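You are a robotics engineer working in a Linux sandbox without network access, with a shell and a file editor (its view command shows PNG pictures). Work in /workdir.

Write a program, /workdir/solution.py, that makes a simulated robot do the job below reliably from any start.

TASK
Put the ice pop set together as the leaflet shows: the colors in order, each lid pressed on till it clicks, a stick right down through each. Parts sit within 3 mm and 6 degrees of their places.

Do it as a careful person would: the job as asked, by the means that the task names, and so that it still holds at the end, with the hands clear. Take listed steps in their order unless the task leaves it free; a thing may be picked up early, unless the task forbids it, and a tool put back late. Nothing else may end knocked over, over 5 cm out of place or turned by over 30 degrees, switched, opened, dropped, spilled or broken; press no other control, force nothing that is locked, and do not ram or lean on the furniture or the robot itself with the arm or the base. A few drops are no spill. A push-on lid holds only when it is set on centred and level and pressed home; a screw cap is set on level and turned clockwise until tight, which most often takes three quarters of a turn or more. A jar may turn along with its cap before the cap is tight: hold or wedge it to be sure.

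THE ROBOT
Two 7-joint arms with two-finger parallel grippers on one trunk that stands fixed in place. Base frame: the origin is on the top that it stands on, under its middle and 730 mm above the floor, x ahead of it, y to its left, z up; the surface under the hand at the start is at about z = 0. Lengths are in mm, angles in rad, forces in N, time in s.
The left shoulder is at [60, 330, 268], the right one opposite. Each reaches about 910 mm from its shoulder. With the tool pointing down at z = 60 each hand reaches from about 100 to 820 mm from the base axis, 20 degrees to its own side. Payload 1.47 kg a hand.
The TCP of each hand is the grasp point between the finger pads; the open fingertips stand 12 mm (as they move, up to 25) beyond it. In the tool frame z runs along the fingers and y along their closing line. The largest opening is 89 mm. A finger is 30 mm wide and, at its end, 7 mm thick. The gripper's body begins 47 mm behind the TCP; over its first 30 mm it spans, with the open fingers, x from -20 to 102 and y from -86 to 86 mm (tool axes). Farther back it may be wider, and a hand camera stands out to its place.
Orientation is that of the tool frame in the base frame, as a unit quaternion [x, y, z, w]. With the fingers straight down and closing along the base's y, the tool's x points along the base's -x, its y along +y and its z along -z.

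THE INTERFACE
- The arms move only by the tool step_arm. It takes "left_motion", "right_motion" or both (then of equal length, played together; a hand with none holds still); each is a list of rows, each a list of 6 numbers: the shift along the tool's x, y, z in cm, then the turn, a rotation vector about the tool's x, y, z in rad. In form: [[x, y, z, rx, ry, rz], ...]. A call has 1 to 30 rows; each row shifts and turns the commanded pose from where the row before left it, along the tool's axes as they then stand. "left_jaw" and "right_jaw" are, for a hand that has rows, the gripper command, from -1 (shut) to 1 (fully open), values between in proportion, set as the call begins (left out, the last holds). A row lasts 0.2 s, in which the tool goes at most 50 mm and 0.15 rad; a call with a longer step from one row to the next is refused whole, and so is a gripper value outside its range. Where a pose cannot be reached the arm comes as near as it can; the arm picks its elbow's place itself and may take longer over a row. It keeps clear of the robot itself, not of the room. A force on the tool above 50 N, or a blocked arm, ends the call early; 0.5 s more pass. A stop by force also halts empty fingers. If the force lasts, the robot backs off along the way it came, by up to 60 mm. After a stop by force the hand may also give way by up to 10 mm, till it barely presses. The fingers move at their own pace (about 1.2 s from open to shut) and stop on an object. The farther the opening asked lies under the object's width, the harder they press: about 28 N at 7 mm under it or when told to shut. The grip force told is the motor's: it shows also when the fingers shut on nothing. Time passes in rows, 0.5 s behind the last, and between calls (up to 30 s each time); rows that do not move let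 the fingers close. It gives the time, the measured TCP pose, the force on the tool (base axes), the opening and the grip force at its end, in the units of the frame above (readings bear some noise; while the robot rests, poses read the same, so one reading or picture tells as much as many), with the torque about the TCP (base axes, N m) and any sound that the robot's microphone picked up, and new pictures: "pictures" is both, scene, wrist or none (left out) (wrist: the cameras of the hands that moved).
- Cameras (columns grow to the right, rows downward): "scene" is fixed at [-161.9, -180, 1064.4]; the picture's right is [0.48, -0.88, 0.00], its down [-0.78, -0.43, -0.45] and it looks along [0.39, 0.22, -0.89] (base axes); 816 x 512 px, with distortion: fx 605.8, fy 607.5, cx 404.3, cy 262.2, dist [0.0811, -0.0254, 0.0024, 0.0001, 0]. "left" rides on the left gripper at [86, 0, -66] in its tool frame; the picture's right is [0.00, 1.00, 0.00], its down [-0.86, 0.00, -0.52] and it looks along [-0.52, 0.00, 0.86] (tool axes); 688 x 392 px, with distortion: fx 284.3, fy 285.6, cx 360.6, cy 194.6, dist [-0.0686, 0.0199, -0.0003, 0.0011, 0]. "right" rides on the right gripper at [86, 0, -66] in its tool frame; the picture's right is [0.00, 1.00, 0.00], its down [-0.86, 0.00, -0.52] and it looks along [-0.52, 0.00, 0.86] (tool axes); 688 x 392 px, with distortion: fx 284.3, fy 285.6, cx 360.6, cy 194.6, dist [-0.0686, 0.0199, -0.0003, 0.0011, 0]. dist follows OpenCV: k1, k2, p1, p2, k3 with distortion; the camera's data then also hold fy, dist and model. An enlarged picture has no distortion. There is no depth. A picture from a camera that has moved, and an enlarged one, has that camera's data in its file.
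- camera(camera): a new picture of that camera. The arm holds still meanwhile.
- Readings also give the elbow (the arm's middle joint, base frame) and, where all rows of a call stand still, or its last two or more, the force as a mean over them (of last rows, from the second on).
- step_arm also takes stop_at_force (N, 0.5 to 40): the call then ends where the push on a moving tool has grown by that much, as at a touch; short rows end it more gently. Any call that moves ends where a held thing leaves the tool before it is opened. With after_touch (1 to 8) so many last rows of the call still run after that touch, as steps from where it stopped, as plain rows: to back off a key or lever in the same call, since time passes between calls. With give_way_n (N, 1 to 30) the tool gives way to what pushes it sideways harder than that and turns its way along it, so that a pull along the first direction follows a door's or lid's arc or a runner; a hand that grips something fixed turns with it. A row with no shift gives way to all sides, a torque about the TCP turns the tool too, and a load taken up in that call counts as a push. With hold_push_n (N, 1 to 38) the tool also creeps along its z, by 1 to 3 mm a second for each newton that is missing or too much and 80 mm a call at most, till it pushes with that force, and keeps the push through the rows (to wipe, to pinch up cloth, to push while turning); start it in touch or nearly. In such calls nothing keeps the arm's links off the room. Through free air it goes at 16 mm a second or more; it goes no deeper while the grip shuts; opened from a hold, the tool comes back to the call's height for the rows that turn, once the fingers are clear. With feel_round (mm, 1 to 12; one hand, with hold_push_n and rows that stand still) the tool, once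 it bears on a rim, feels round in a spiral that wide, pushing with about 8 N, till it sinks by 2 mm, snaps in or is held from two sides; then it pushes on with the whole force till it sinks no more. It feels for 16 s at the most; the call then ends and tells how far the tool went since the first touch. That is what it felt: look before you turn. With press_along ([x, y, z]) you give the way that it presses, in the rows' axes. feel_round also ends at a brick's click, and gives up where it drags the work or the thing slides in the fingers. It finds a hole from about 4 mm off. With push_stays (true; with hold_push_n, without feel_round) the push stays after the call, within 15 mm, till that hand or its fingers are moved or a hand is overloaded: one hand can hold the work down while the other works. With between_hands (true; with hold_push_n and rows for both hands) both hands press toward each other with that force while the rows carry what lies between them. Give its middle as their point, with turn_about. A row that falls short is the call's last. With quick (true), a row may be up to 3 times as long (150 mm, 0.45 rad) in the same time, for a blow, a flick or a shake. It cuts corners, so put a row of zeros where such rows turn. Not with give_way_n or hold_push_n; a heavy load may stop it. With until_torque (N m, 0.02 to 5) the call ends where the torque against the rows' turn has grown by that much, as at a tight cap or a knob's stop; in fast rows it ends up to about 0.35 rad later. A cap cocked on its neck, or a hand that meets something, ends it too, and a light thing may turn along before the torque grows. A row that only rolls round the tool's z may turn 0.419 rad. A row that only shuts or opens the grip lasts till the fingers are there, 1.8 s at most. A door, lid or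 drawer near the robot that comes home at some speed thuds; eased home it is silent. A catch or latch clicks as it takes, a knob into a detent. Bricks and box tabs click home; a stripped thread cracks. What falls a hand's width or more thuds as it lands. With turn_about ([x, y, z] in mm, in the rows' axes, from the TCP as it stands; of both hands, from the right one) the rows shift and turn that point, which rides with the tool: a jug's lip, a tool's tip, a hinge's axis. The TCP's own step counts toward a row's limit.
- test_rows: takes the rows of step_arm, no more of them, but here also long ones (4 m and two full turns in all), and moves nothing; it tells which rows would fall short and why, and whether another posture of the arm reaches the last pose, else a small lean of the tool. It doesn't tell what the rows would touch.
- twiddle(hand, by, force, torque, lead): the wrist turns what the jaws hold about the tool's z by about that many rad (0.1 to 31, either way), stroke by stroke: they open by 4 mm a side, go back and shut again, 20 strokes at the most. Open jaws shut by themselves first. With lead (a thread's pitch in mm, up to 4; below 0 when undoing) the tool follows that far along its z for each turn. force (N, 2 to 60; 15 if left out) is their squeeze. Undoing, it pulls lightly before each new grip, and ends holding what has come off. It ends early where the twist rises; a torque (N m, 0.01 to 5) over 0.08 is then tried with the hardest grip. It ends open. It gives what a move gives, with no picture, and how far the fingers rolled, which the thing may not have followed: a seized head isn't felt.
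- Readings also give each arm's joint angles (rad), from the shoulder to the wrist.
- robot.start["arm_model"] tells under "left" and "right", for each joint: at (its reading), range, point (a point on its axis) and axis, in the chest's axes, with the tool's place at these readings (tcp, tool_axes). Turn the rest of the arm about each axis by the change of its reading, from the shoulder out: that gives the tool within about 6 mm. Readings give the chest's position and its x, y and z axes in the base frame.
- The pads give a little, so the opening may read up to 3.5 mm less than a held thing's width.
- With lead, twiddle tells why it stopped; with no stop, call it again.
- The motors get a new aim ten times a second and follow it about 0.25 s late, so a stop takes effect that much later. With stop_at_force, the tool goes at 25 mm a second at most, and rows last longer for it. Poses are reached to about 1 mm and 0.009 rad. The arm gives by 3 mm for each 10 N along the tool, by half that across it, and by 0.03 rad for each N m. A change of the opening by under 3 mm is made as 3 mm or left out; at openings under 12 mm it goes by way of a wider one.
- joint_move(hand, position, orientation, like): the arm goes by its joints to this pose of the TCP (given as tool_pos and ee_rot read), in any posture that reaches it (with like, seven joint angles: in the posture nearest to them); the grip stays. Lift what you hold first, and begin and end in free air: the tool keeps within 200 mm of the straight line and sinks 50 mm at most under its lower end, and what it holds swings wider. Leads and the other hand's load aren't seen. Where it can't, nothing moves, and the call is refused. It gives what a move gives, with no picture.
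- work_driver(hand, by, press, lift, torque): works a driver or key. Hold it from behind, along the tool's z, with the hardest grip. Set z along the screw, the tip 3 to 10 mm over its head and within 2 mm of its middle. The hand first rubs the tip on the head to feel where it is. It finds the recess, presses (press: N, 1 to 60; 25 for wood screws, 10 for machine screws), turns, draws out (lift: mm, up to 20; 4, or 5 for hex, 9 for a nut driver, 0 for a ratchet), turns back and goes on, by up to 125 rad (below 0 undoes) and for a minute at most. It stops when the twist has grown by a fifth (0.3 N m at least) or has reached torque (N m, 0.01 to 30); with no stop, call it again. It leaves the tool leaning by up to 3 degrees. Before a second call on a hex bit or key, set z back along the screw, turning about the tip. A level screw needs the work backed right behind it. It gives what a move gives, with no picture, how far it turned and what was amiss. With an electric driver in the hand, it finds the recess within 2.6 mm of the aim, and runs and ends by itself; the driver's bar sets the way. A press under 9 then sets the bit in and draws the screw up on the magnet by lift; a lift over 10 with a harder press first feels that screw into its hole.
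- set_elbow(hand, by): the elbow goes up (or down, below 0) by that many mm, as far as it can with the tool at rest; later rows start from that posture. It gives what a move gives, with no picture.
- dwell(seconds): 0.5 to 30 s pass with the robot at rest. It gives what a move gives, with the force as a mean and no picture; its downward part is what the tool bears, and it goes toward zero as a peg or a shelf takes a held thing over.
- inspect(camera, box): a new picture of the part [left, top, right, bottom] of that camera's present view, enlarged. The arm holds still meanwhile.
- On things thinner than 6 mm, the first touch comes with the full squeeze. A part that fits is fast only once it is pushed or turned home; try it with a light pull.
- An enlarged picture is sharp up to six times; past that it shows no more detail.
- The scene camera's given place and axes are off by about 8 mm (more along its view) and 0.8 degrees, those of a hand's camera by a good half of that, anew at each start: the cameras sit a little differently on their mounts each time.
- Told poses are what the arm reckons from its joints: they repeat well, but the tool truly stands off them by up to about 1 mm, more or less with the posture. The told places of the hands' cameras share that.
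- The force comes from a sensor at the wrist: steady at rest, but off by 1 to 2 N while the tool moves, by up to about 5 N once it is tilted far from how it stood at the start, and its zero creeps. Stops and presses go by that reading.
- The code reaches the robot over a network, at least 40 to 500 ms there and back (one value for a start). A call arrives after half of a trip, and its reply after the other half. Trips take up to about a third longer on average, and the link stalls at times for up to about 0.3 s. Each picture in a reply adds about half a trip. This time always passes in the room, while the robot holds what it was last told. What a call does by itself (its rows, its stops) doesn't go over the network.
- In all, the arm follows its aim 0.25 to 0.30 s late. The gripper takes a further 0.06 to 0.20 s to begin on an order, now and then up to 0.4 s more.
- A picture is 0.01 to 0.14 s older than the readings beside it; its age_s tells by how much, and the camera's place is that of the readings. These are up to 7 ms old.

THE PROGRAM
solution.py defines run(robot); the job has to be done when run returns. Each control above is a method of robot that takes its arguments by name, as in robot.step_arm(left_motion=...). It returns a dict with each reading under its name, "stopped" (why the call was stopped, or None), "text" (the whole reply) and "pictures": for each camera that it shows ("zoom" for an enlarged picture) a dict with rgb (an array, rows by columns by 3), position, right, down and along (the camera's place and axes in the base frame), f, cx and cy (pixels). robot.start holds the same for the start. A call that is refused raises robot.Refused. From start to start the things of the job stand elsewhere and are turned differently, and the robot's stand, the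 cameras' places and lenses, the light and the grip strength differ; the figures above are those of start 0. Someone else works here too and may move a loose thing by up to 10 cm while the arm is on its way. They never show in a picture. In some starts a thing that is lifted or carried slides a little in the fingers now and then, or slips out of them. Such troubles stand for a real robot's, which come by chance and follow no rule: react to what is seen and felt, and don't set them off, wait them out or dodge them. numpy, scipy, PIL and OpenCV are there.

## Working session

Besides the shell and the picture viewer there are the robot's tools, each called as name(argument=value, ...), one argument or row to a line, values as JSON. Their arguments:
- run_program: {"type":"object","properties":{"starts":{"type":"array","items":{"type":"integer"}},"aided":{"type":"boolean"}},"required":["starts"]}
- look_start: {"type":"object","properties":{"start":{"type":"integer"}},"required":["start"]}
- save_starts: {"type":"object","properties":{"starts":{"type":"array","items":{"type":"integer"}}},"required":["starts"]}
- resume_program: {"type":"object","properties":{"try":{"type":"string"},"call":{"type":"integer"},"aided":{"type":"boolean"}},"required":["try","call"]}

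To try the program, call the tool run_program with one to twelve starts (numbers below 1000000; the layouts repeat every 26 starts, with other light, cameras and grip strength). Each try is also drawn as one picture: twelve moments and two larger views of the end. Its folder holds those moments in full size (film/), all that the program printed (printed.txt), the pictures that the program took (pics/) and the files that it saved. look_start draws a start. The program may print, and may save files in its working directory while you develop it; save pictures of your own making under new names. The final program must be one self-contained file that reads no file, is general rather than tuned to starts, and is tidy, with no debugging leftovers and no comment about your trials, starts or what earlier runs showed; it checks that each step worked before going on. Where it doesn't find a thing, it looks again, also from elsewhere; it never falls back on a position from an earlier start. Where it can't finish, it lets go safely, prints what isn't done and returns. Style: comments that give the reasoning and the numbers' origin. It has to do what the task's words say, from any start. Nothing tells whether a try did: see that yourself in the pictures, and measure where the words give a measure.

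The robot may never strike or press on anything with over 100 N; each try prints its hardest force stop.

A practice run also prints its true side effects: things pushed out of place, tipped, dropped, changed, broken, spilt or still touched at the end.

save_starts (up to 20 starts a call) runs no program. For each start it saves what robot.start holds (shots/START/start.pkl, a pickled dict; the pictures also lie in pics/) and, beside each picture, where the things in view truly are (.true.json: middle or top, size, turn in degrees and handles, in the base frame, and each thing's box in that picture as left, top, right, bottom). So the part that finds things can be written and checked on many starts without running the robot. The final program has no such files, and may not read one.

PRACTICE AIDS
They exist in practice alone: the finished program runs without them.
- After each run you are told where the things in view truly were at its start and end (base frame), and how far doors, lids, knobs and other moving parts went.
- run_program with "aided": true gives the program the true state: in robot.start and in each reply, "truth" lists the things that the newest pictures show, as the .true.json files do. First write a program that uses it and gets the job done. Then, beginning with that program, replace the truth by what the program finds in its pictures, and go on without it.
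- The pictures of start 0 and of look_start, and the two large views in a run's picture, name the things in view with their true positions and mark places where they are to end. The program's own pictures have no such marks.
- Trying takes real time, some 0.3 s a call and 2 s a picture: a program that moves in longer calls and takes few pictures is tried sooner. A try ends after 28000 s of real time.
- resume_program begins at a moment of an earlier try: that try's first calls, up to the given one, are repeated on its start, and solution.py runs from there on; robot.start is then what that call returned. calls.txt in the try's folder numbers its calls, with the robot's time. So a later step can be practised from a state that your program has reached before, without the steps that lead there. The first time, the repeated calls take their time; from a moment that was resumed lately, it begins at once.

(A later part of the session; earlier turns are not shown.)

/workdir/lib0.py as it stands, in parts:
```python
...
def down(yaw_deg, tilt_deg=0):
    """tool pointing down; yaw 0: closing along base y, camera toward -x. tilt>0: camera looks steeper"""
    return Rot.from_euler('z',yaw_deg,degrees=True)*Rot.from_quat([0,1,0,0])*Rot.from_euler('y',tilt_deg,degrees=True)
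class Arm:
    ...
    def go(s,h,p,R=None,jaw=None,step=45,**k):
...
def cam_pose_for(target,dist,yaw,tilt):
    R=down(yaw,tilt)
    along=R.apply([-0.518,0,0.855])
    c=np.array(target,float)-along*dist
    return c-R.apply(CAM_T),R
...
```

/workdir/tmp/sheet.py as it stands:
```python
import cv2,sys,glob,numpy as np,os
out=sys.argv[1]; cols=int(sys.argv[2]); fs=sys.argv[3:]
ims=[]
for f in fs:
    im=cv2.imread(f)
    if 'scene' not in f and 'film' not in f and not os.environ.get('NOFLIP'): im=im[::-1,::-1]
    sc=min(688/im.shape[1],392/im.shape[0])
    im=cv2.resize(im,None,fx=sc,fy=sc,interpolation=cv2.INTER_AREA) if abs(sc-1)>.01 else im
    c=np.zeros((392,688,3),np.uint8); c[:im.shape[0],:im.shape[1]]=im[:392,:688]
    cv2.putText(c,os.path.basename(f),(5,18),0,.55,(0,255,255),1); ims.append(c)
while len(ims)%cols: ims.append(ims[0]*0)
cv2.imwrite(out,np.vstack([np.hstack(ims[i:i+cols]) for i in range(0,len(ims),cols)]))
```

```bash
cd /workdir; cat runs/006_start0/printed.txt | cut -c1-170 | head -50; ls runs/006_start0/pics/*.png | xargs -n1 basename | tr '\n' ' '; python3 tmp/sheet.py tmp/a.png 3 $(ls runs/006_start0/pics/*.png | sed -n '4,15p')
```

```text
t=1.2 left go [380 420 330] -> [380.  419.9 329.6] dR 0.26 F [0.3, 0.1, -0.1] gap 88.8 g 0.0 None
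t=2.6 right go [419.6   1.4 240.7] -> [419.2   1.6 241.4] dR 0.37 F [-0.1, 0.0, 0.5] gap 88.8 g 0.1 None
  settled [419.4, 1.1, 240.9] [0.415, 0.351, 0.25, 1.553, 0.178, 1.592, -2.501]
t=5.5 right go [320.8   1.4 225.2] -> [320.7   0.9 225.3] dR 0.38 F [-0.4, -0.1, -0.1] gap 88.8 g 0.1 None
  settled [320.8, 1.3, 225.7] [0.529, -0.161, 0.354, 2.21, 0.068, 1.091, -2.293]
t=8.7 right go [267.9   1.4 196.1] -> [268.6   1.2 195.7] dR 0.37 F [0.0, -0.2, 0.0] gap 88.8 g 0.0 None
  settled [268.7, 1.2, 195.7] [0.581, -0.356, 0.513, 2.501, -0.08, 0.826, -2.018]
t=12.3 right go [398.9   1.4 172.5] -> [398.    0.9 174. ] dR 0.39 F [0.0, 0.1, 0.2] gap 88.8 g 0.1 None
  settled [398.0, 0.9, 174.0] [0.443, 0.22, 0.274, 1.916, 0.119, 1.208, -2.478]
t=15.2 right go [437.8   1.4 328.5] -> [439.    1.4 328.1] dR 0.36 F [0.1, 0.0, -0.6] gap 88.8 g 0.1 None
  settled [438.9, 1.4, 328.2] [0.389, 0.525, 0.283, 1.07, 0.194, 1.977, -2.428]
t=19.0 right go [383.8 -13.4 239.7] -> [383.9 -13.2 238.8] dR 0.16 F [0.4, 0.2, 0.2] gap 88.8 g 0.1 None
  settled [383.9, -13.2, 238.9] [0.403, 0.162, 0.38, 1.794, -0.017, 1.457, -2.964]
t=22.8 right go [384.2  16.  239.7] -> [384.8  15.6 239.9] dR 0.33 F [-0.2, 0.2, 0.2] gap 88.8 g 0.1 None
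  settled [384.6, 15.8, 240.0] [0.393, 0.061, 0.316, 1.941, 0.25, 1.223, -1.92]
t=28.5 right go [400.7  -9.5 270.5] -> [399.3  -9.8 270. ] dR 0.50 F [-0.2, 0.3, 0.1] gap 88.8 g 0.1 None
  settled [399.2, -9.7, 269.9] [-0.197, 0.733, 1.489, 1.546, -0.705, 1.878, -3.056]
t=34.7 right go [399.7  11.  270.5] -> [401.4  10.8 271.6] dR 0.26 F [0.0, -0.1, 0.4] gap 88.8 g 0.1 None
  settled [400.9, 11.0, 271.4] [-0.965, 0.26, 1.709, 1.99, 0.094, 1.119, -1.396]
t=38.4 right go [422.9   1.4 210.9] -> [422.4   1.4 210.7] dR 0.17 F [-0.1, -0.1, -0.2] gap 88.8 g 0.1 None
  settled [422.8, 1.4, 210.8] [-0.283, 0.737, 1.243, 1.592, -0.335, 1.559, -2.131]
t=41.3 right go [441.4 131.4 141.3] -> [441.5 131.2 140.8] dR 0.13 F [0.1, 0.3, 0.2] gap 88.8 g 0.1 None
  settled [441.0, 131.2, 140.7] [0.243, 1.049, 1.014, 1.096, -0.456, 1.588, -2.059]
t=44.3 right go [372.4 131.4 136.4] -> [372.5 131.4 136.2] dR 0.20 F [-0.3, 0.2, -0.1] gap 88.8 g 0.0 None
  settled [372.7, 131.5, 136.2] [0.106, 0.628, 1.068, 1.826, -0.726, 1.061, -1.679]
t=47.8 right go [393.7 105.  169. ] -> [393.4 105.3 170. ] dR 0.27 F [-0.2, 0.4, -0.1] gap 88.8 g 0.0 None
  settled [393.4, 105.4, 169.8] [0.002, 0.766, 1.23, 1.655, -0.707, 1.354, -2.644]
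t=51.2 right go [ 419.4 -128.6  141.3] -> [ 419.2 -128.2  141.4] dR 0.24 F [0.1, 0.7, 0.0] gap 88.8 g 0.1 None
  settled [419.2, -129.0, 141.1] [-0.707, 0.621, 1.292, 1.988, -0.342, 1.37, -2.365]
t=54.0 right go [ 350.4 -128.6  136.4] -> [ 350.5 -128.1  135.7] dR 0.30 F [-0.8, 0.3, -0.4] gap 88.8 g 0.1 None
  settled [350.8, -128.2, 135.8] [-1.504, 0.534, 2.142, 2.615, -0.672, 0.881, -2.002]
t=57.5 right go [ 371.7 -155.   169. ] -> [ 371.5 -155.3  169.5] dR 0.39 F [-0.2, 0.2, -0.4] gap 88.8 g 0.0 None
  settled [371.4, -155.4, 169.4] [-1.3, 0.707, 1.967, 2.409, -0.691, 1.244, -2.913]
t=61.1 right go [271.4 160.4 149.3] -> [271.5 160.7 149.2] dR 0.31 F [-0.1, 0.5, 0.1] gap 88.8 g 0.1 None
  settled [271.5, 160.2, 149.2] [0.199, 0.757, 1.068, 1.662, -0.255, 1.255, -1.861]
t=64.1 right go [202.4 160.4 144.4] -> [201.9 160.6 144. ] dR 0.38 F [-0.1, 0.1, 0.0] gap 88.8 g 0.1 None
  settled [202.0, 160.6, 143.9] [0.374, 0.396, 1.031, 2.009, -0.524, 0.969, -1.457]
t=67.6 right go [223.7 134.  177. ] -> [224.3 135.1 178. ] dR 0.13 F [0.1, 0.4, -0.3] gap 88.8 g 0.2 None
  settled [223.8, 133.9, 177.7] [0.105, 0.506, 1.281, 1.925, -0.482, 1.19, -2.435]
t=71.0 right go [ 299.4 -111.6  149.3] -> [ 299.  -111.7  148.9] dR 0.29 F [0.1, 0.5, 0.1] gap 88.8 g 0.0 None
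  settled [299.4, -111.2, 149.0] [-1.115, 0.522, 1.778, 2.367, -0.218, 1.241, -2.255]
t=73.9 right go [ 230.4 -111.6  144.4] -> [ 231.  -111.8  145.2] dR 0.28 F [-0.3, 0.3, 0.0] gap 88.8 g 0.0 None
  settled [231.2, -111.7, 145.1] [-1.553, 0.756, 2.494, 2.822, -0.606, 1.011, -1.721]
t=77.6 right go [ 251.7 -138.   177. ] -> [ 251.1 -137.6  176.7] dR 0.40 F [-0.2, 0.2, -0.1] gap 88.8 g 0.1 None
  settled [250.9, -137.7, 176.4] [-1.375, 0.894, 2.285, 2.655, -0.625, 1.325, -2.646]
t=81.8 right go [274.6  24.4 240.7] -> [275.2  24.2 239.7] dR 0.13 F [-0.2, 0.3, -0.2] gap 88.8 g 0.1 None
  settled [275.1, 24.1, 239.7] [-0.524, 0.18, 1.442, 1.977, 0.171, 1.408, -2.255]
t=85.2 right go [139.7  24.4 207.4] -> [139.7  24.  207.5] dR 0.26 F [0.0, 0.4, 0.2] gap 88.8 g 0.0 None
  settled [139.9, 24.0, 207.6] [-1.103, 0.419, 2.597, 2.457, -0.443, 1.082, -1.389]
t=89.6 right go [ 288.5 -291.6  133.4] -> [ 288.7 -290.6  135.2] dR 0.46 F [-0.3, 0.4, -0.1] gap 88.8 g 0.0 None
000_left.png 000_right.png 000_scene.png 004_zoom.png 008_zoom.png 011_zoom.png 015_zoom.png 018_zoom.png 022_zoom.png 026_zoom.png 030_zoom.png 034_zoom.png 035_right.png 038_zoom.png 039_right.png 043_zoom.png 046_zoom.png 050_zoom.png 053_zoom.png 057_zoom.png 060_zoom.png 064_zoom.png 067_zoom.png 071_zoom.png 074_zoom.png 078_zoom.png 082_zoom.png 085_zoom.png 089_zoom.png 093_zoom.png 096_zoom.png 100_zoom.png 103_zoom.png 107_zoom.png 110_zoom.png 114_right.png 116_right.png 119_right.png 121_right.png 
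```

View /workdir/tmp/a.png

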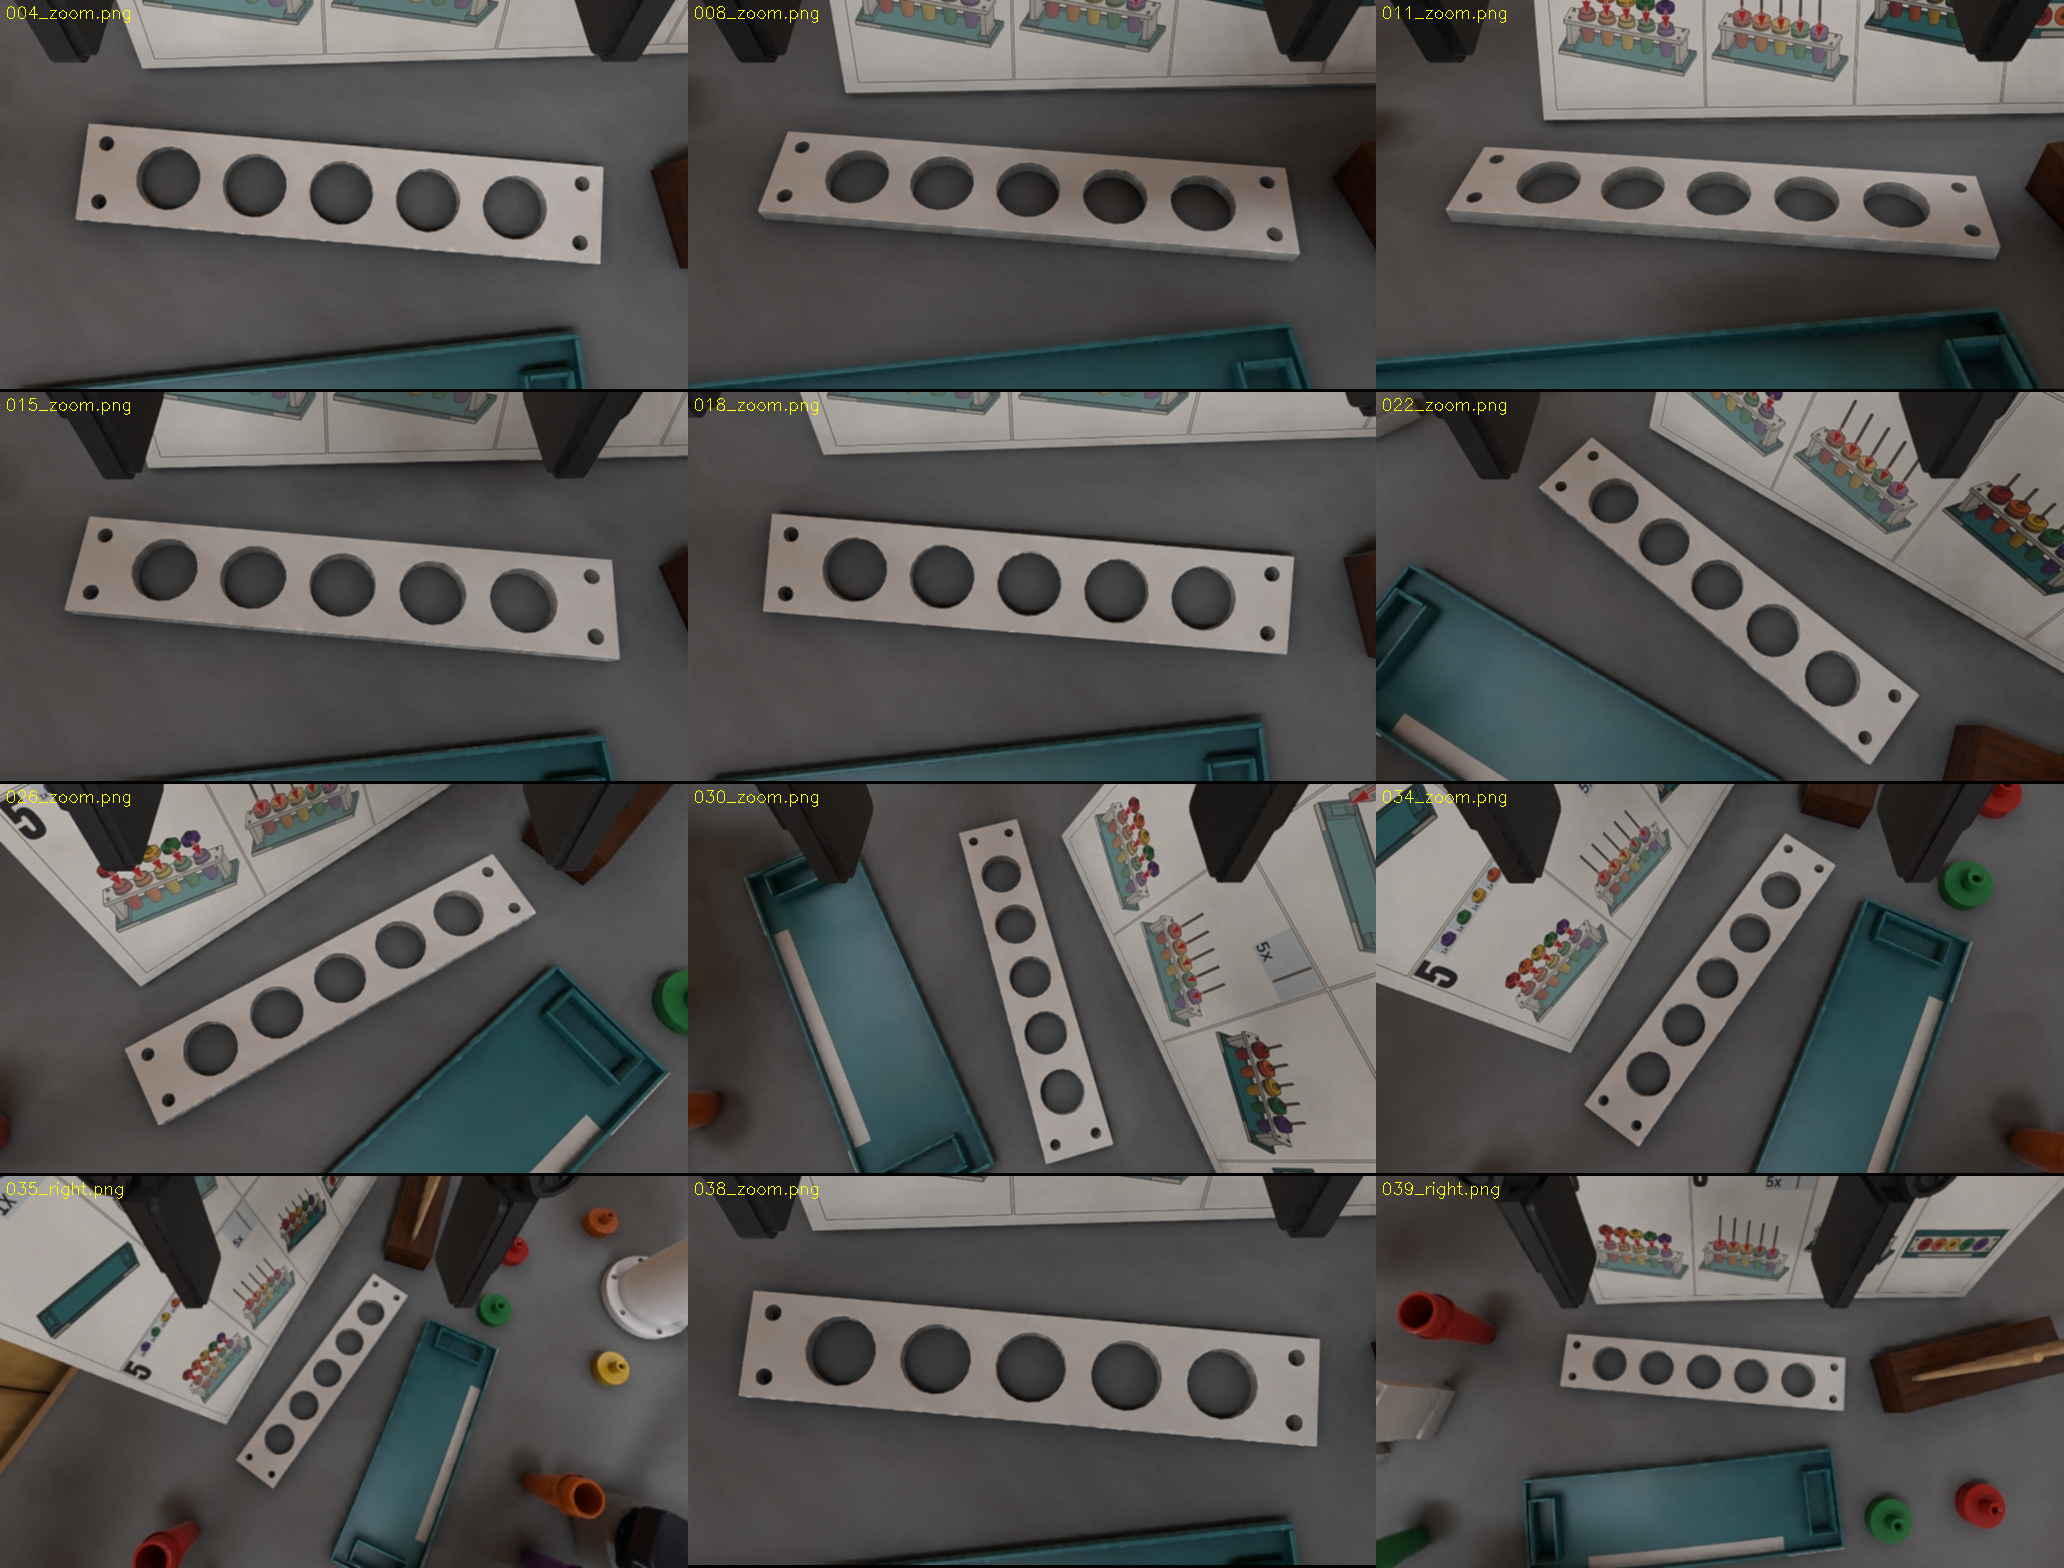

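```bash
cd /workdir; cat > tmp/vc.py <<'E'
import numpy as np, cv2, json
from scipy.spatial.transform import Rotation as Rot
from scipy.optimize import least_squares
np.set_printoptions(precision=3,suppress=True,linewidth=160)
def load(f):
    d=json.load(open(f[:-4]+'.json')); d['rgb']=cv2.imread(f)[:,:,::-1].copy(); return d
class V:
    def __init__(s,d,m=np.zeros(6)):
        s.rgb=d['rgb']; s.f=d['f']; s.fy=d.get('fy',d['f']); s.cx=d['cx']; s.cy=d['cy']; s.k=np.array(d.get('dist',[0]*5),float)
        s.R0=Rot.from_matrix(np.column_stack([d['right'],d['down'],d['along']])).as_matrix(); s.c0=np.array(d['position'],float); s.set(m)
        s.gray=cv2.GaussianBlur(s.rgb.astype(np.float32).mean(2),(0,0),0.7)
    def set(s,m):
        s.c=s.c0+s.R0@m[:3]; s.R=s.R0@Rot.from_rotvec(np.radians(m[3:])).as_matrix()
    def proj(s,P):
        q=(P-s.c)@s.R; x=q[...,0]/q[...,2]; y=q[...,1]/q[...,2]; r=x*x+y*y; k=s.k
        g=1+r*(k[0]+r*k[1])
        return np.stack([s.cx+s.f*(x*g+2*k[2]*x*y+k[3]*(r+2*x*x)),s.cy+s.fy*(y*g+k[2]*(r+2*y*y)+2*k[3]*x*y)],-1)
    def ray(s,uv):
        K=np.array([[s.f,0,s.cx],[0,s.fy,s.cy],[0,0,1]])
        n=cv2.undistortPoints(np.array(uv,float).reshape(-1,1,2),K,s.k).reshape(-1,2)
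        return np.c_[n,np.ones(len(n))]@s.R.T
    def onz(s,uv,z):
        r=s.ray(uv); return s.c+r*((z-s.c[2])/r[:,2])[:,None]
def circ(cx,cy,z,r,n,sign):
    a=np.arange(n)*2*np.pi/n; e=np.c_[np.cos(a),np.sin(a),0*a]
    return np.c_[e*r+[cx,cy,z],np.c_[-e[:,1],e[:,0],0*a],e*sign]
def line(a,b,n,ins):
    a=np.array(a,float);b=np.array(b,float);t=(np.arange(n)+.5)/n
    return np.c_[a+t[:,None]*(b-a),np.tile((b-a)/np.linalg.norm(b-a),(n,1)),np.tile(ins,(n,1))]
def search(v,img,P,T,I,rng,pol=1):
    uv=v.proj(P); t=v.proj(P+T*.1)-uv; t/=np.linalg.norm(t,axis=1)[:,None]; n=np.c_[-t[:,1],t[:,0]]
    n*=np.sign(((v.proj(P+I*.1)-uv)*n).sum(1))[:,None]
    s=np.arange(-rng-1,rng+1.01,.5); g=uv[:,None]+s[None,:,None]*n[:,None]
    pr=sum(cv2.remap(img,(g[...,0]+k*t[:,None,0]).astype(np.float32),(g[...,1]+k*t[:,None,1]).astype(np.float32),cv2.INTER_CUBIC,borderValue=np.nan) for k in(-1,0,1))/3
    d=(pr[:,2:]-pr[:,:-2]); d=d*pol if pol else np.abs(d); ok=np.isfinite(d).all(1); d=np.nan_to_num(d)
    i=d[:,1:-1].argmax(1)+1; r=np.arange(len(i)); a,b,c=d[r,i-1],d[r,i],d[r,i+1]
    o=s[i+1]+.25*(a-c)/np.minimum(a-2*b+c,-1e-6)
    return uv+o[:,None]*n,n,b*ok*(b>=a)*(b>=c)
def place(M,p):
    R=Rot.from_euler('ZYX',[p[3]]+list(p[4:6] if len(p)>4 else [0,0]),degrees=True).as_matrix()
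    return M[:,:3]@R.T+p[:3],M[:,3:6]@R.T,M[:,6:9]@R.T
def plate(g):
    pitch,R,px,py,r,L,W=g
    return np.vstack([circ(i*pitch,0,0,R,40,1) for i in range(-2,3)]+[circ(a*px,b*py,0,r,16,1) for a in(-1,1) for b in(-1,1)]+
      [line([-L,b*W,0],[L,b*W,0],40,[0,-b,0]) for b in(-1,1)]+[line([a*L,-W,0],[a*L,W,0],16,[-a,0,0]) for a in(-1,1)])
E
cat > tmp/cal0.py <<'E'
import sys; sys.path.insert(0,'tmp')
from vc import *
import glob
D='runs/006_start0/pics/'
fs=['004_zoom','008_zoom','011_zoom','015_zoom','018_zoom','022_zoom','026_zoom','030_zoom','034_zoom','038_zoom','035_right','039_right']
vs=[V(load(D+f+'.png')) for f in fs]
for v in vs: print(v.f,v.cx,v.cy,v.rgb.shape)
v=vs[0]
uv=np.array([[106,143],[98,202],[582,184],[580,243],[168,178],[254,185],[341,192],[428,200],[514,207]],float); uv=np.array([687,v.rgb.shape[0]-1])-uv
P=v.onz(uv,10); print(P); print(np.linalg.norm(P[0]-P[2]),np.linalg.norm(P[0]-P[1]),np.linalg.norm(P[4]-P[8])/4)
g=np.array([50,18,137,17,4.5,150,28.])
# per view pose first
obs=[]
for v in vs:
    p=np.array([405,1,10,-95,0,0.])
    for rng in (16,12,8,4,3):
        M=plate(g); P,T,I=place(M,p); e,n,w=search(v,v.gray,P,T,I,rng); k=w>3
        p=least_squares(lambda q:((v.proj(place(M,q)[0])-e)*n).sum(1)[k],p,loss='cauchy',f_scale=rng/4).x
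    print(p,k.sum()); obs.append([e,n,k,p])
for it in range(3):
    def res(x): return np.concatenate([((v.proj(place(plate(np.r_[x[:5],150,x[5]]),x[6+6*i:12+6*i])[0])-o[0])*o[1]).sum(1)[o[2]] for i,(v,o) in enumerate(zip(vs,obs))])
    r=least_squares(res,np.r_[g[:5],g[6],np.concatenate([o[3] for o in obs])],loss='cauchy',f_scale=.3); g=np.r_[r.x[:5],150,r.x[5]]
    print(g,np.median(abs(r.fun)))
    for i,(v,o) in enumerate(zip(vs,obs)):
        o[3]=r.x[6+6*i:12+6*i]; e,n,w=search(v,v.gray,*place(plate(g),o[3]),2); o[:3]=e,n,w>3
def res(x):
    out=[]
    for v,o in list(zip(vs,obs))[:10]:
        v.set(x[:6]); out.append(((v.proj(place(plate(g*x[12]),x[6:12])[0])-o[0])*o[1]).sum(1)[o[2]])
    return np.concatenate(out)
r=least_squares(res,np.r_[np.zeros(6),405,1,10,-95,0,0,1],loss='cauchy',f_scale=.5); print(r.x,np.median(abs(r.fun)))
m=r.x[:6]; g=g*r.x[12]; print(g)
for v,o in zip(vs,obs):
    v.set(m); print(least_squares(lambda q:((v.proj(place(plate(g),q)[0])-o[0])*o[1]).sum(1)[o[2]],r.x[6:12],loss='cauchy',f_scale=.3).x)
E
python3 tmp/cal0.py
```

```text
570.1 346.0 194.3 (389, 688, 3)
570.1 346.0 194.3 (389, 688, 3)
570.1 346.0 194.3 (389, 688, 3)
467.2 346.0 193.3 (389, 688, 3)
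730.6 346.1 194.3 (389, 688, 3)
467.2 346.0 193.3 (389, 688, 3)
467.2 346.0 193.3 (389, 688, 3)
411.1 346.0 194.1 (389, 688, 3)
411.1 346.0 194.1 (389, 688, 3)
570.1 346.0 194.3 (389, 688, 3)
284.3 360.6 194.6 (392, 688, 3)
284.3 360.6 194.6 (392, 688, 3)
[[ 435.876  138.411   10.   ]
 [ 401.21   141.589   10.   ]
 [ 410.255 -138.6     10.   ]
 [ 376.194 -135.653   10.   ]
 [ 415.011  101.516   10.   ]
 [ 410.654   51.506   10.   ]
 [ 406.307    1.079   10.   ]
 [ 401.394  -49.171   10.   ]
 [ 397.08   -98.685   10.   ]]
278.19266845514124 34.81145802245156 50.25061783066686
[405.659   1.211  12.987 -95.151   0.266   1.343] 376
[404.702   1.119  13.204 -95.089   0.186   0.296] 376
[403.969   1.196  13.092 -95.077   0.1     0.194] 376
[405.461   0.93   13.211 -95.132   0.273   0.662] 376
[405.594   1.967  13.01  -95.178   0.231   0.53 ] 376
[405.262   1.608  13.381 -95.141   0.031   1.067] 376
[405.254   1.111  13.384 -95.113   0.369   1.258] 376
[405.091   1.907  13.31  -95.182  -0.114   0.151] 376
[405.604   1.188  12.933 -95.114   0.404   0.973] 376
[405.762   1.389  13.172 -95.149   0.271   1.314] 376
[405.167   1.384  12.346 -95.164   0.343   0.452] 376
[405.465   1.139  12.854 -95.165   0.241   0.295] 376
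[ 50.003  18.229 138.025  17.003   4.153 150.     28.135] 0.12209994879714113
[ 50.003  18.23  138.027  17.002   4.186 150.     28.132] 0.11538387659763885
[ 50.003  18.23  138.028  17.002   4.187 150.     28.132] 0.11435779788550132
[  1.787  -1.951   2.049  -0.187  -0.309   0.497 405.115   1.296  10.844 -95.684   0.172   0.031   0.999] 0.1678566575665228
[ 49.937  18.206 137.846  16.98    4.181 149.802  28.095]
[405.121   1.208  10.567 -95.681   0.045   0.068]
[405.085   1.105  10.893 -95.683   0.183  -0.018]
[404.924   1.193  10.97  -95.632   0.275   0.017]
[405.103   1.32   10.799 -95.705   0.117  -0.137]
[405.08    1.467  10.631 -95.685  -0.01   -0.177]
[405.141   1.408  11.063 -95.713   0.05   -0.012]
[405.16    1.244  11.021 -95.677   0.13    0.054]
[405.158   1.482  11.108 -95.718   0.017  -0.197]
[405.325   1.454  10.719 -95.661   0.13   -0.046]
[405.111   1.536  10.734 -95.681   0.053  -0.011]
[404.888   1.664  10.266 -95.698   0.088  -0.465]
[404.755   1.312  10.699 -95.689   0.031  -0.183]
```

```bash
cd /workdir; P=runs/006_start0/pics; NOFLIP=1 python3 tmp/sheet.py tmp/a.png 3 $P/064_zoom.png $P/067_zoom.png $P/071_zoom.png $P/074_zoom.png $P/078_zoom.png $P/082_zoom.png $P/093_zoom.png $P/096_zoom.png $P/100_zoom.png $P/103_zoom.png $P/114_right.png $P/121_right.png
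```

```text
(no output)
```

View /workdir/tmp/a.png

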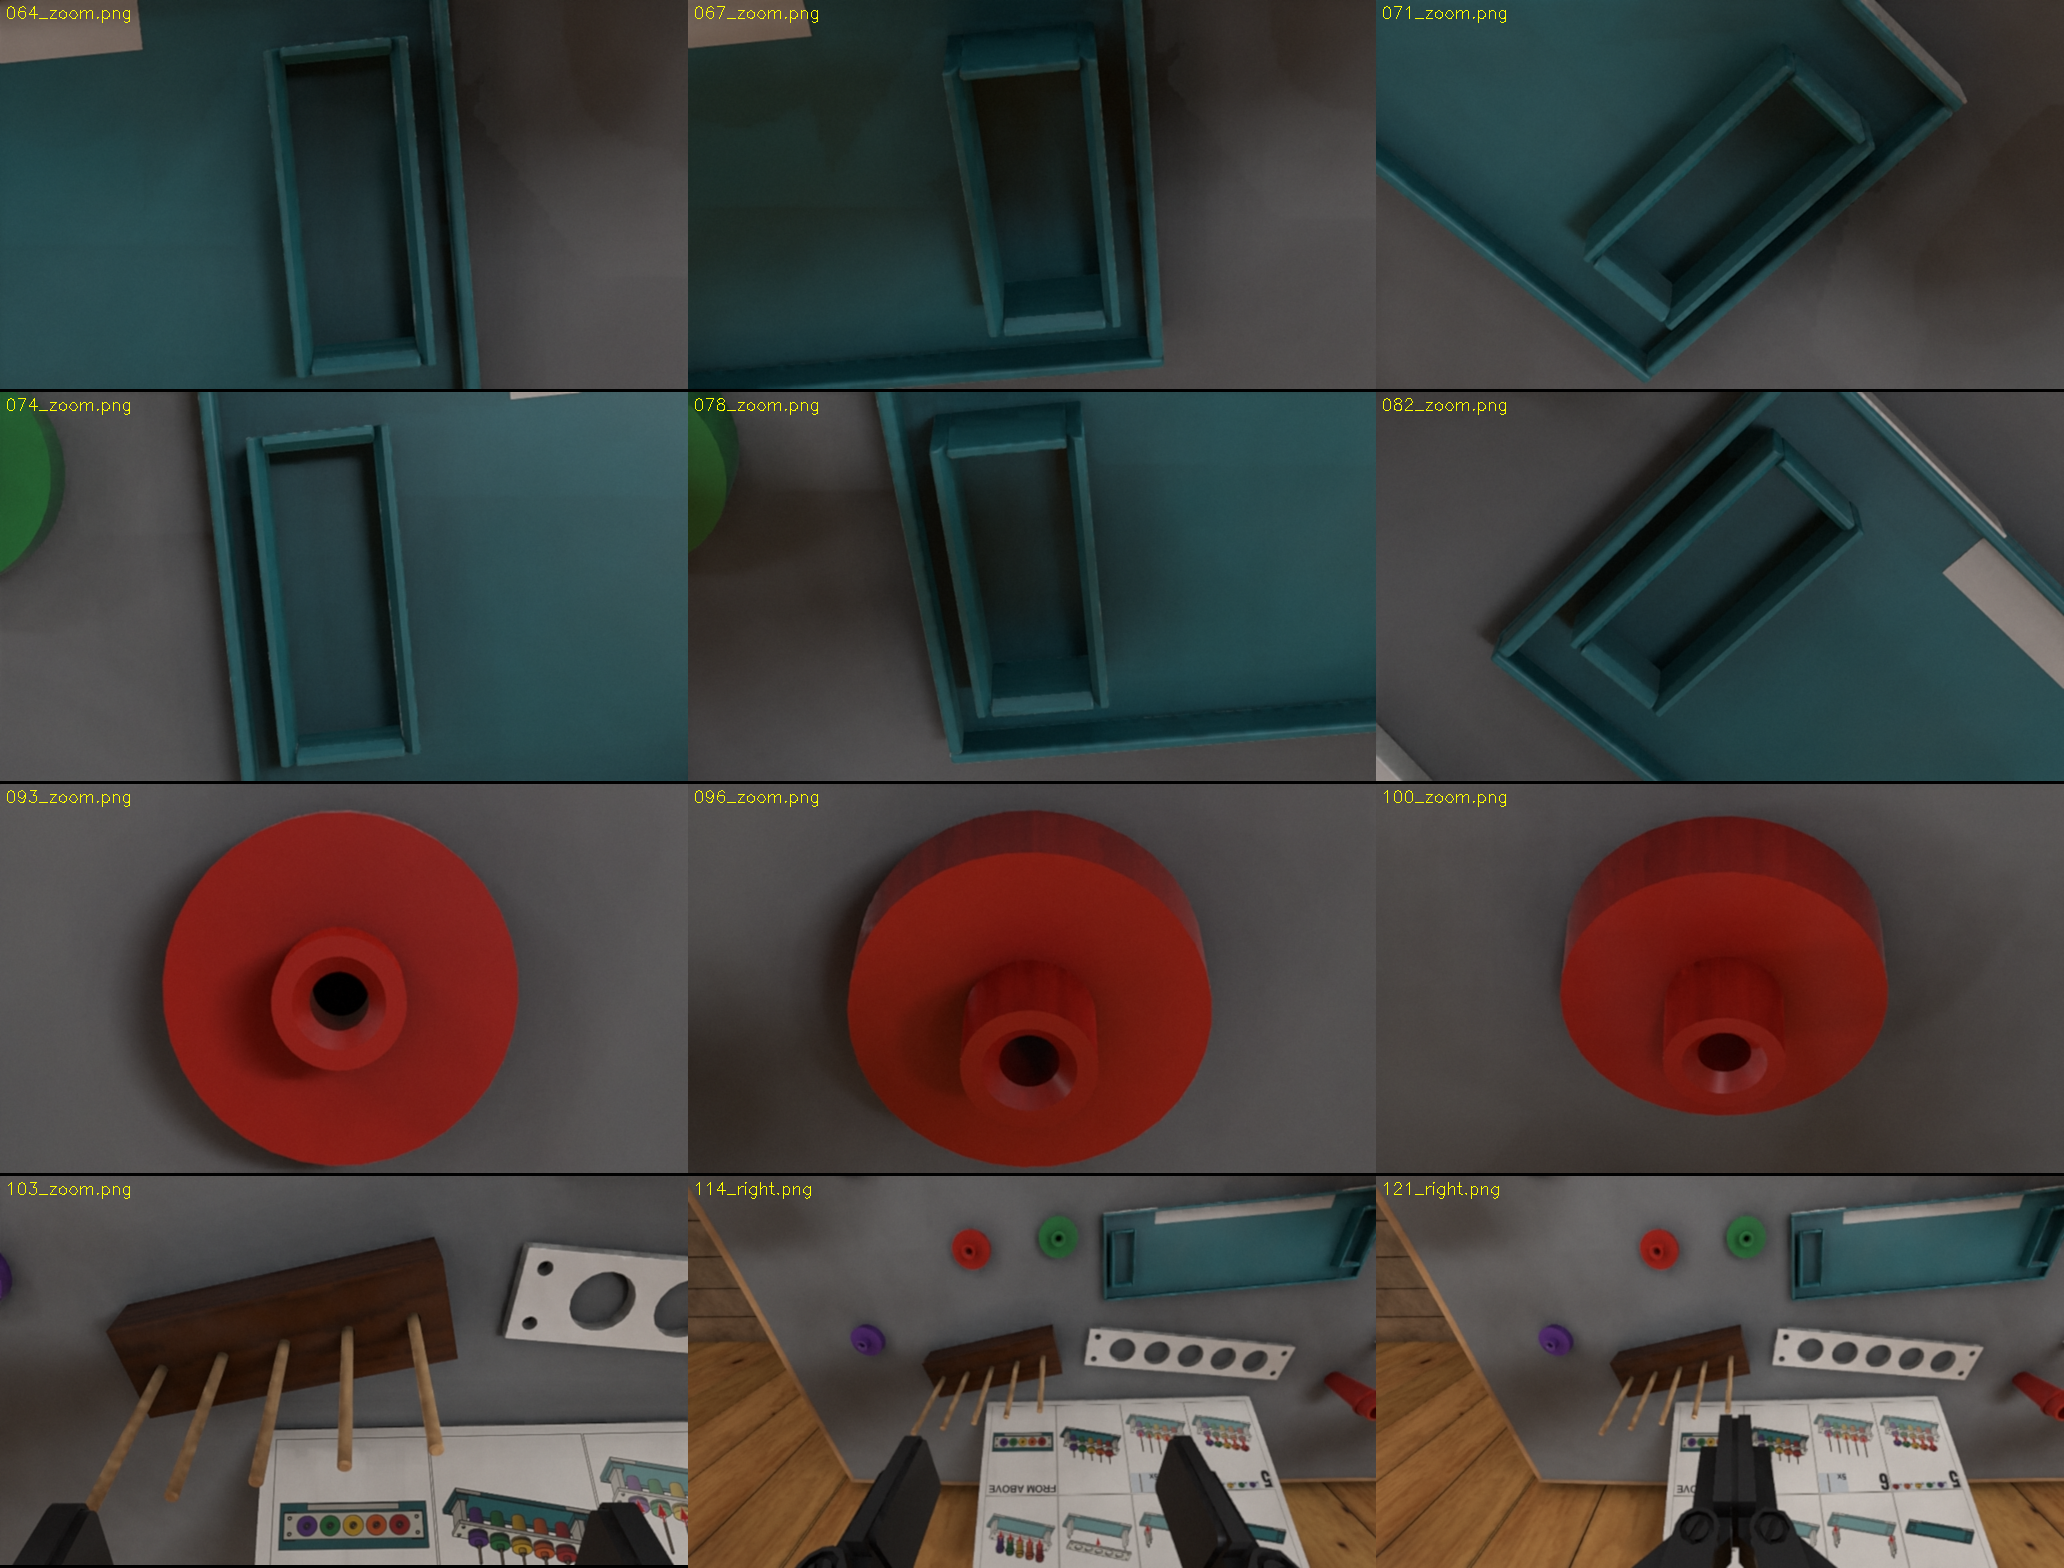

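```bash
cd /workdir; cat > probe.py <<'E'
def run(robot):
    A=Arm(robot)
    def view(h,P,dist,yaw,tilt,w,jaw=None):
        p,R=cam_pose_for(P,dist,yaw,tilt)
        A.go(h,p,R,jaw=jaw)
        A.last=robot.dwell(seconds=0.8)
        if w: r=robot.inspect(camera=h,box=[int(360-w/2),int(195-w*.285),int(360+w/2),int(195+w*.285)])
        else: robot.camera(camera=h)
    h='left'
    A.go('right',[380,-420,330],down(-30,0))
    pl=[405,1,10]
    for dist,yaw,tilt,w in [(330,0,25,330),(330,0,-15,330),(260,10,15,400),(360,70,20,450),(360,120,20,450)]:
        view(h,pl,dist,yaw,tilt,w)
    P=[364,298,45]
    view(h,P,240,67,25,180); view(h,P,240,67,-15,200); view(h,P,240,157,-15,200);  view(h,P,240,110,0,200)
    P=[450,248,42]
    view(h,P,240,90,30,130); view(h,P,240,40,0,180); view(h,P,280,10,-30,170)
    view(h,[560,150,100],400,60,0,0)
    view(h,[600,100,100],430,90,-10,0)
    view(h,[300,100,0],500,90,28,0)
    view(h,[50,0,0],480,90,28,0)
    view(h,[0,0,50],400,130,0,0)
E
cat lib0.py probe.py > solution.py
```

```text
(no output)
```

run_program(
  starts=[0],
  aided=true,
)

```text
start 0: the program ran to its end; ended at 47 s after 52 calls; force stops 0; side effects: none; picture: runs/007_start0/film.png
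truly, at the start (base frame, mm): drip tray middle [260.0, 24.0, 9.0], turned -84.0 degrees; end stand middle [331.0, 374.0, 41.0], turned 134.0 degrees; end stand middle [364.0, 298.0, 41.0], turned 67.0 degrees; rack plate middle [405.0, 1.0, 5.0], turned -95.0 degrees; red pop mold middle [450.0, 248.0, 40.0], turned 85.0 degrees; wooden stick middle [396.0, -209.0, 73.0], turned -77.0 degrees; orange pop mold middle [113.0, -6.0, 40.0], turned -36.0 degrees; wooden stick middle [404.0, -245.0, 73.0], turned -77.0 degrees; yellow pop mold middle [72.0, 193.0, 40.0], turned 96.0 degrees; wooden stick middle [412.0, -280.0, 73.0], turned -77.0 degrees; green pop mold middle [230.0, 307.0, 40.0], turned 94.0 degrees; wooden stick middle [420.0, -315.0, 73.0], turned -77.0 degrees; purple pop mold middle [79.0, 75.0, 40.0], turned -40.0 degrees; wooden stick middle [428.0, -350.0, 73.0], turned -77.0 degrees; red mold lid middle [262.0, -292.0, 12.0], turned -73.0 degrees; yellow mold lid middle [75.0, -197.0, 12.0], turned -99.0 degrees
truly, at the end (base frame, mm): drip tray middle [260.0, 24.0, 9.0], turned -84.0 degrees; end stand middle [331.0, 374.0, 41.0], turned 134.0 degrees; end stand middle [364.0, 298.0, 41.0], turned 67.0 degrees; rack plate middle [405.0, 1.0, 5.0], turned -95.0 degrees; red pop mold middle [450.0, 248.0, 40.0], turned 85.0 degrees; wooden stick middle [396.0, -209.0, 73.0], turned -77.0 degrees; orange pop mold middle [113.0, -6.0, 40.0], turned -36.0 degrees; wooden stick middle [404.0, -245.0, 73.0], turned -77.0 degrees; yellow pop mold middle [72.0, 193.0, 40.0], turned 96.0 degrees; wooden stick middle [412.0, -280.0, 73.0], turned -77.0 degrees; green pop mold middle [230.0, 307.0, 40.0], turned 94.0 degrees; wooden stick middle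 [420.0, -315.0, 73.0], turned -77.0 degrees; purple pop mold middle [79.0, 75.0, 40.0], turned -40.0 degrees; wooden stick middle [428.0, -350.0, 73.0], turned -77.0 degrees; red mold lid middle [262.0, -292.0, 12.0], turned -73.0 degrees; yellow mold lid middle [75.0, -197.0, 12.0], turned -99.0 degrees
t=3.0 right go [ 380 -420  330] -> [ 380.5 -419.4  329.2] dR 0.16 F [0.2, -0.1, 0.0] gap 88.8 g 0.1 None
t=5.2 left go [419.6   1.4 240.7] -> [418.8   1.4 240.1] dR 0.37 F [0.7, -0.1, 0.0] gap 88.8 g 0.0 None
t=7.9 left go [267.9   1.4 196.1] -> [356.1   2.1 222.4] dR 23.38 F [0.3, -0.2, 0.1] gap 88.8 g 0.1 None
t=10.2 left go [3.989e+02 3.000e-01 1.725e+02] -> [373.9   1.2 201.5] dR 7.21 F [0.4, -0.1, 0.4] gap 88.8 g 0.0 None
t=12.4 left go [400.7  -9.5 270.5] -> [373.7   1.2 201.3] dR 66.41 F [0.2, -0.2, 0.3] gap 88.8 g 0.0 None
t=14.6 left go [410.3  -9.  270.5] -> [373.7   1.2 201.3] dR 116.09 F [0.1, -0.3, 0.2] gap 88.8 g 0.0 None
t=19.2 left go [373.1 320.6 186.2] -> [374.3 320.1 185.7] dR 0.45 F [0.7, 0.2, 0.2] gap 88.8 g 0.0 None
t=22.5 left go [335.4 231.8 168.9] -> [362.  294.5 181.1] dR 28.06 F [0.7, 0.1, -0.1] gap 88.8 g 0.1 None
t=24.7 left go [430.2 269.4 168.9] -> [361.6 295.6 181.2] dR 93.08 F [0.3, 0.4, -0.4] gap 88.8 g 0.1 None
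t=27.0 left go [376.5 262.5 183.3] -> [361.6 295.4 182.4] dR 44.20 F [0.6, 0.2, 0.3] gap 88.8 g 0.1 None
t=29.2 left go [449.6 284.6 180.6] -> [363.9 296.4 183.2] dR 27.17 F [0.7, 0.2, 0.0] gap 88.8 g 0.1 None
t=32.1 left go [420.9 224.1 180.3] -> [420.2 224.2 179.7] dR 0.64 F [0.1, 0.2, -0.1] gap 88.8 g 0.1 None
t=34.5 left go [315.2 224.6 162.2] -> [395.  224.8 175.9] dR 32.00 F [0.3, -0.4, 0.2] gap 88.8 g 0.0 None
t=36.8 left go [499.4  45.8 375.1] -> [407.9 204.  200.6] dR 24.91 F [-0.2, 0.1, 0.1] gap 88.8 g 0.0 None
t=39.0 left go [599.6 -86.2 372.6] -> [407.7 203.9 201.4] dR 54.20 F [0.1, -0.2, 0.1] gap 88.8 g 0.1 None
t=41.2 left go [299.6 117.2 399.3] -> [405.6 202.8 206. ] dR 61.78 F [0.3, 0.0, -0.2] gap 88.8 g 0.1 None
t=43.5 left go [ 49.6  18.3 379.3] -> [397.1 200.6 211.1] dR 60.39 F [0.5, -0.3, 0.0] gap 88.8 g 0.0 None
t=45.7 left go [ 77.1 -92.6 325.1] -> [395.3 200.2 212.4] dR 92.23 F [0.2, -0.2, 0.1] gap 88.8 g 0.1 None
```

View /workdir/runs/007_start0/film.png

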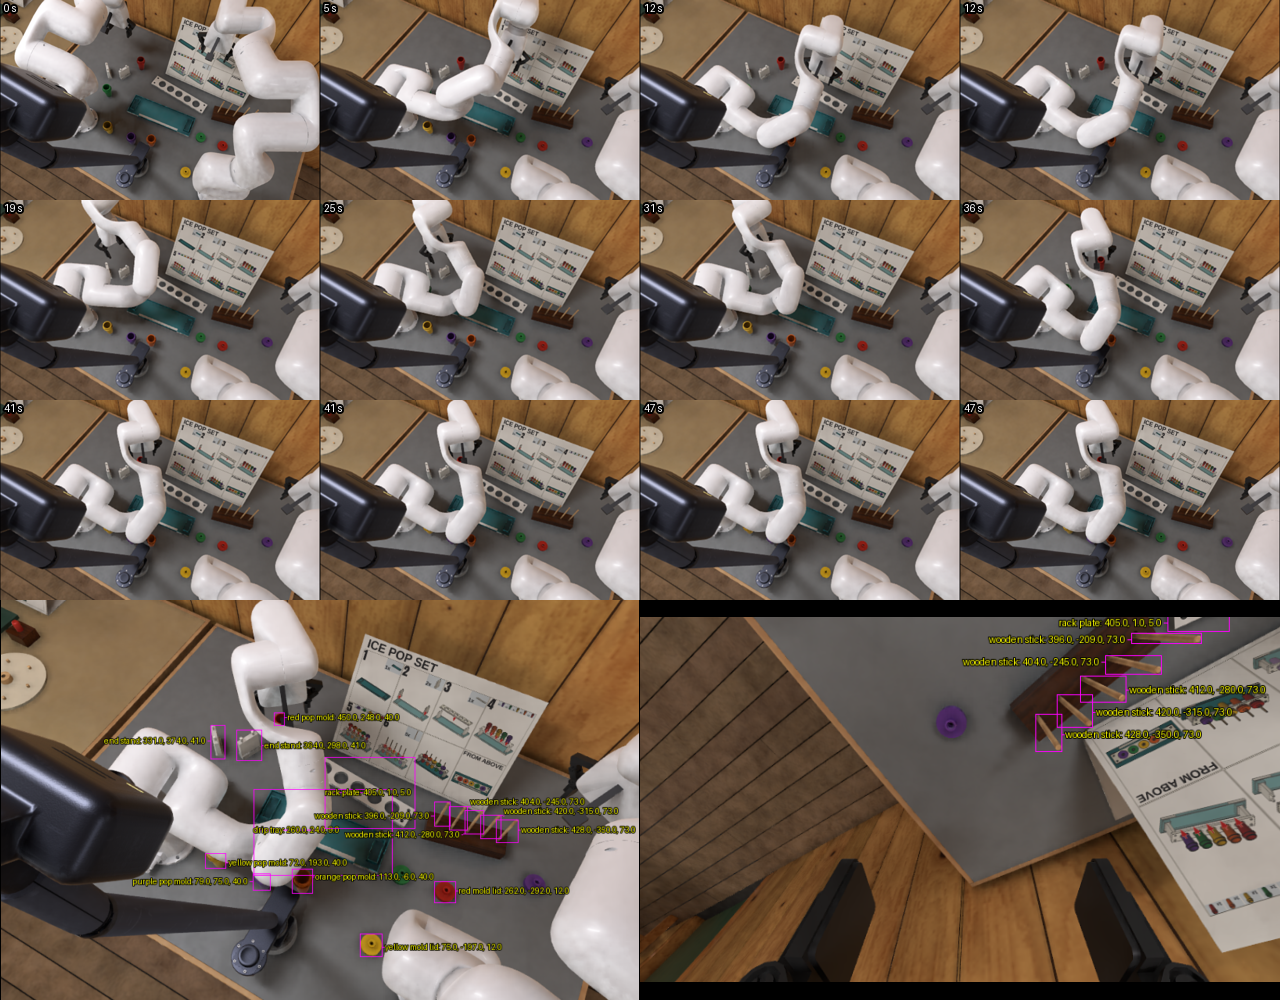

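```bash
cd /workdir; cat > probe.py <<'E'
def run(robot):
    A=Arm(robot)
    def short(t): return ' | '.join(l for l in t.split('\n') if not l.startswith(('right_','chest','left_ft','left_fin','left_gr','left_con')))
    def view(h,P,dist,yaw,tilt):
        p,R=cam_pose_for(P,dist,yaw,tilt)
        rows=A.rows(h,p,R)
        r=robot.test_rows(left_motion=rows[:30]); print('TEST',{k:v for k,v in r.items() if k!='truth'})
        A.go(h,p,R); print(short(A.last['text']))
    h='left'
    A.go('right',[380,-420,330],down(-30,0))
    pl=[405,1,10]
    for dist,yaw,tilt in [(330,0,25),(330,0,-15),(260,10,15),(360,70,20)]:
        view(h,pl,dist,yaw,tilt)
E
cat lib0.py probe.py > solution.py
```

```text
(no output)
```

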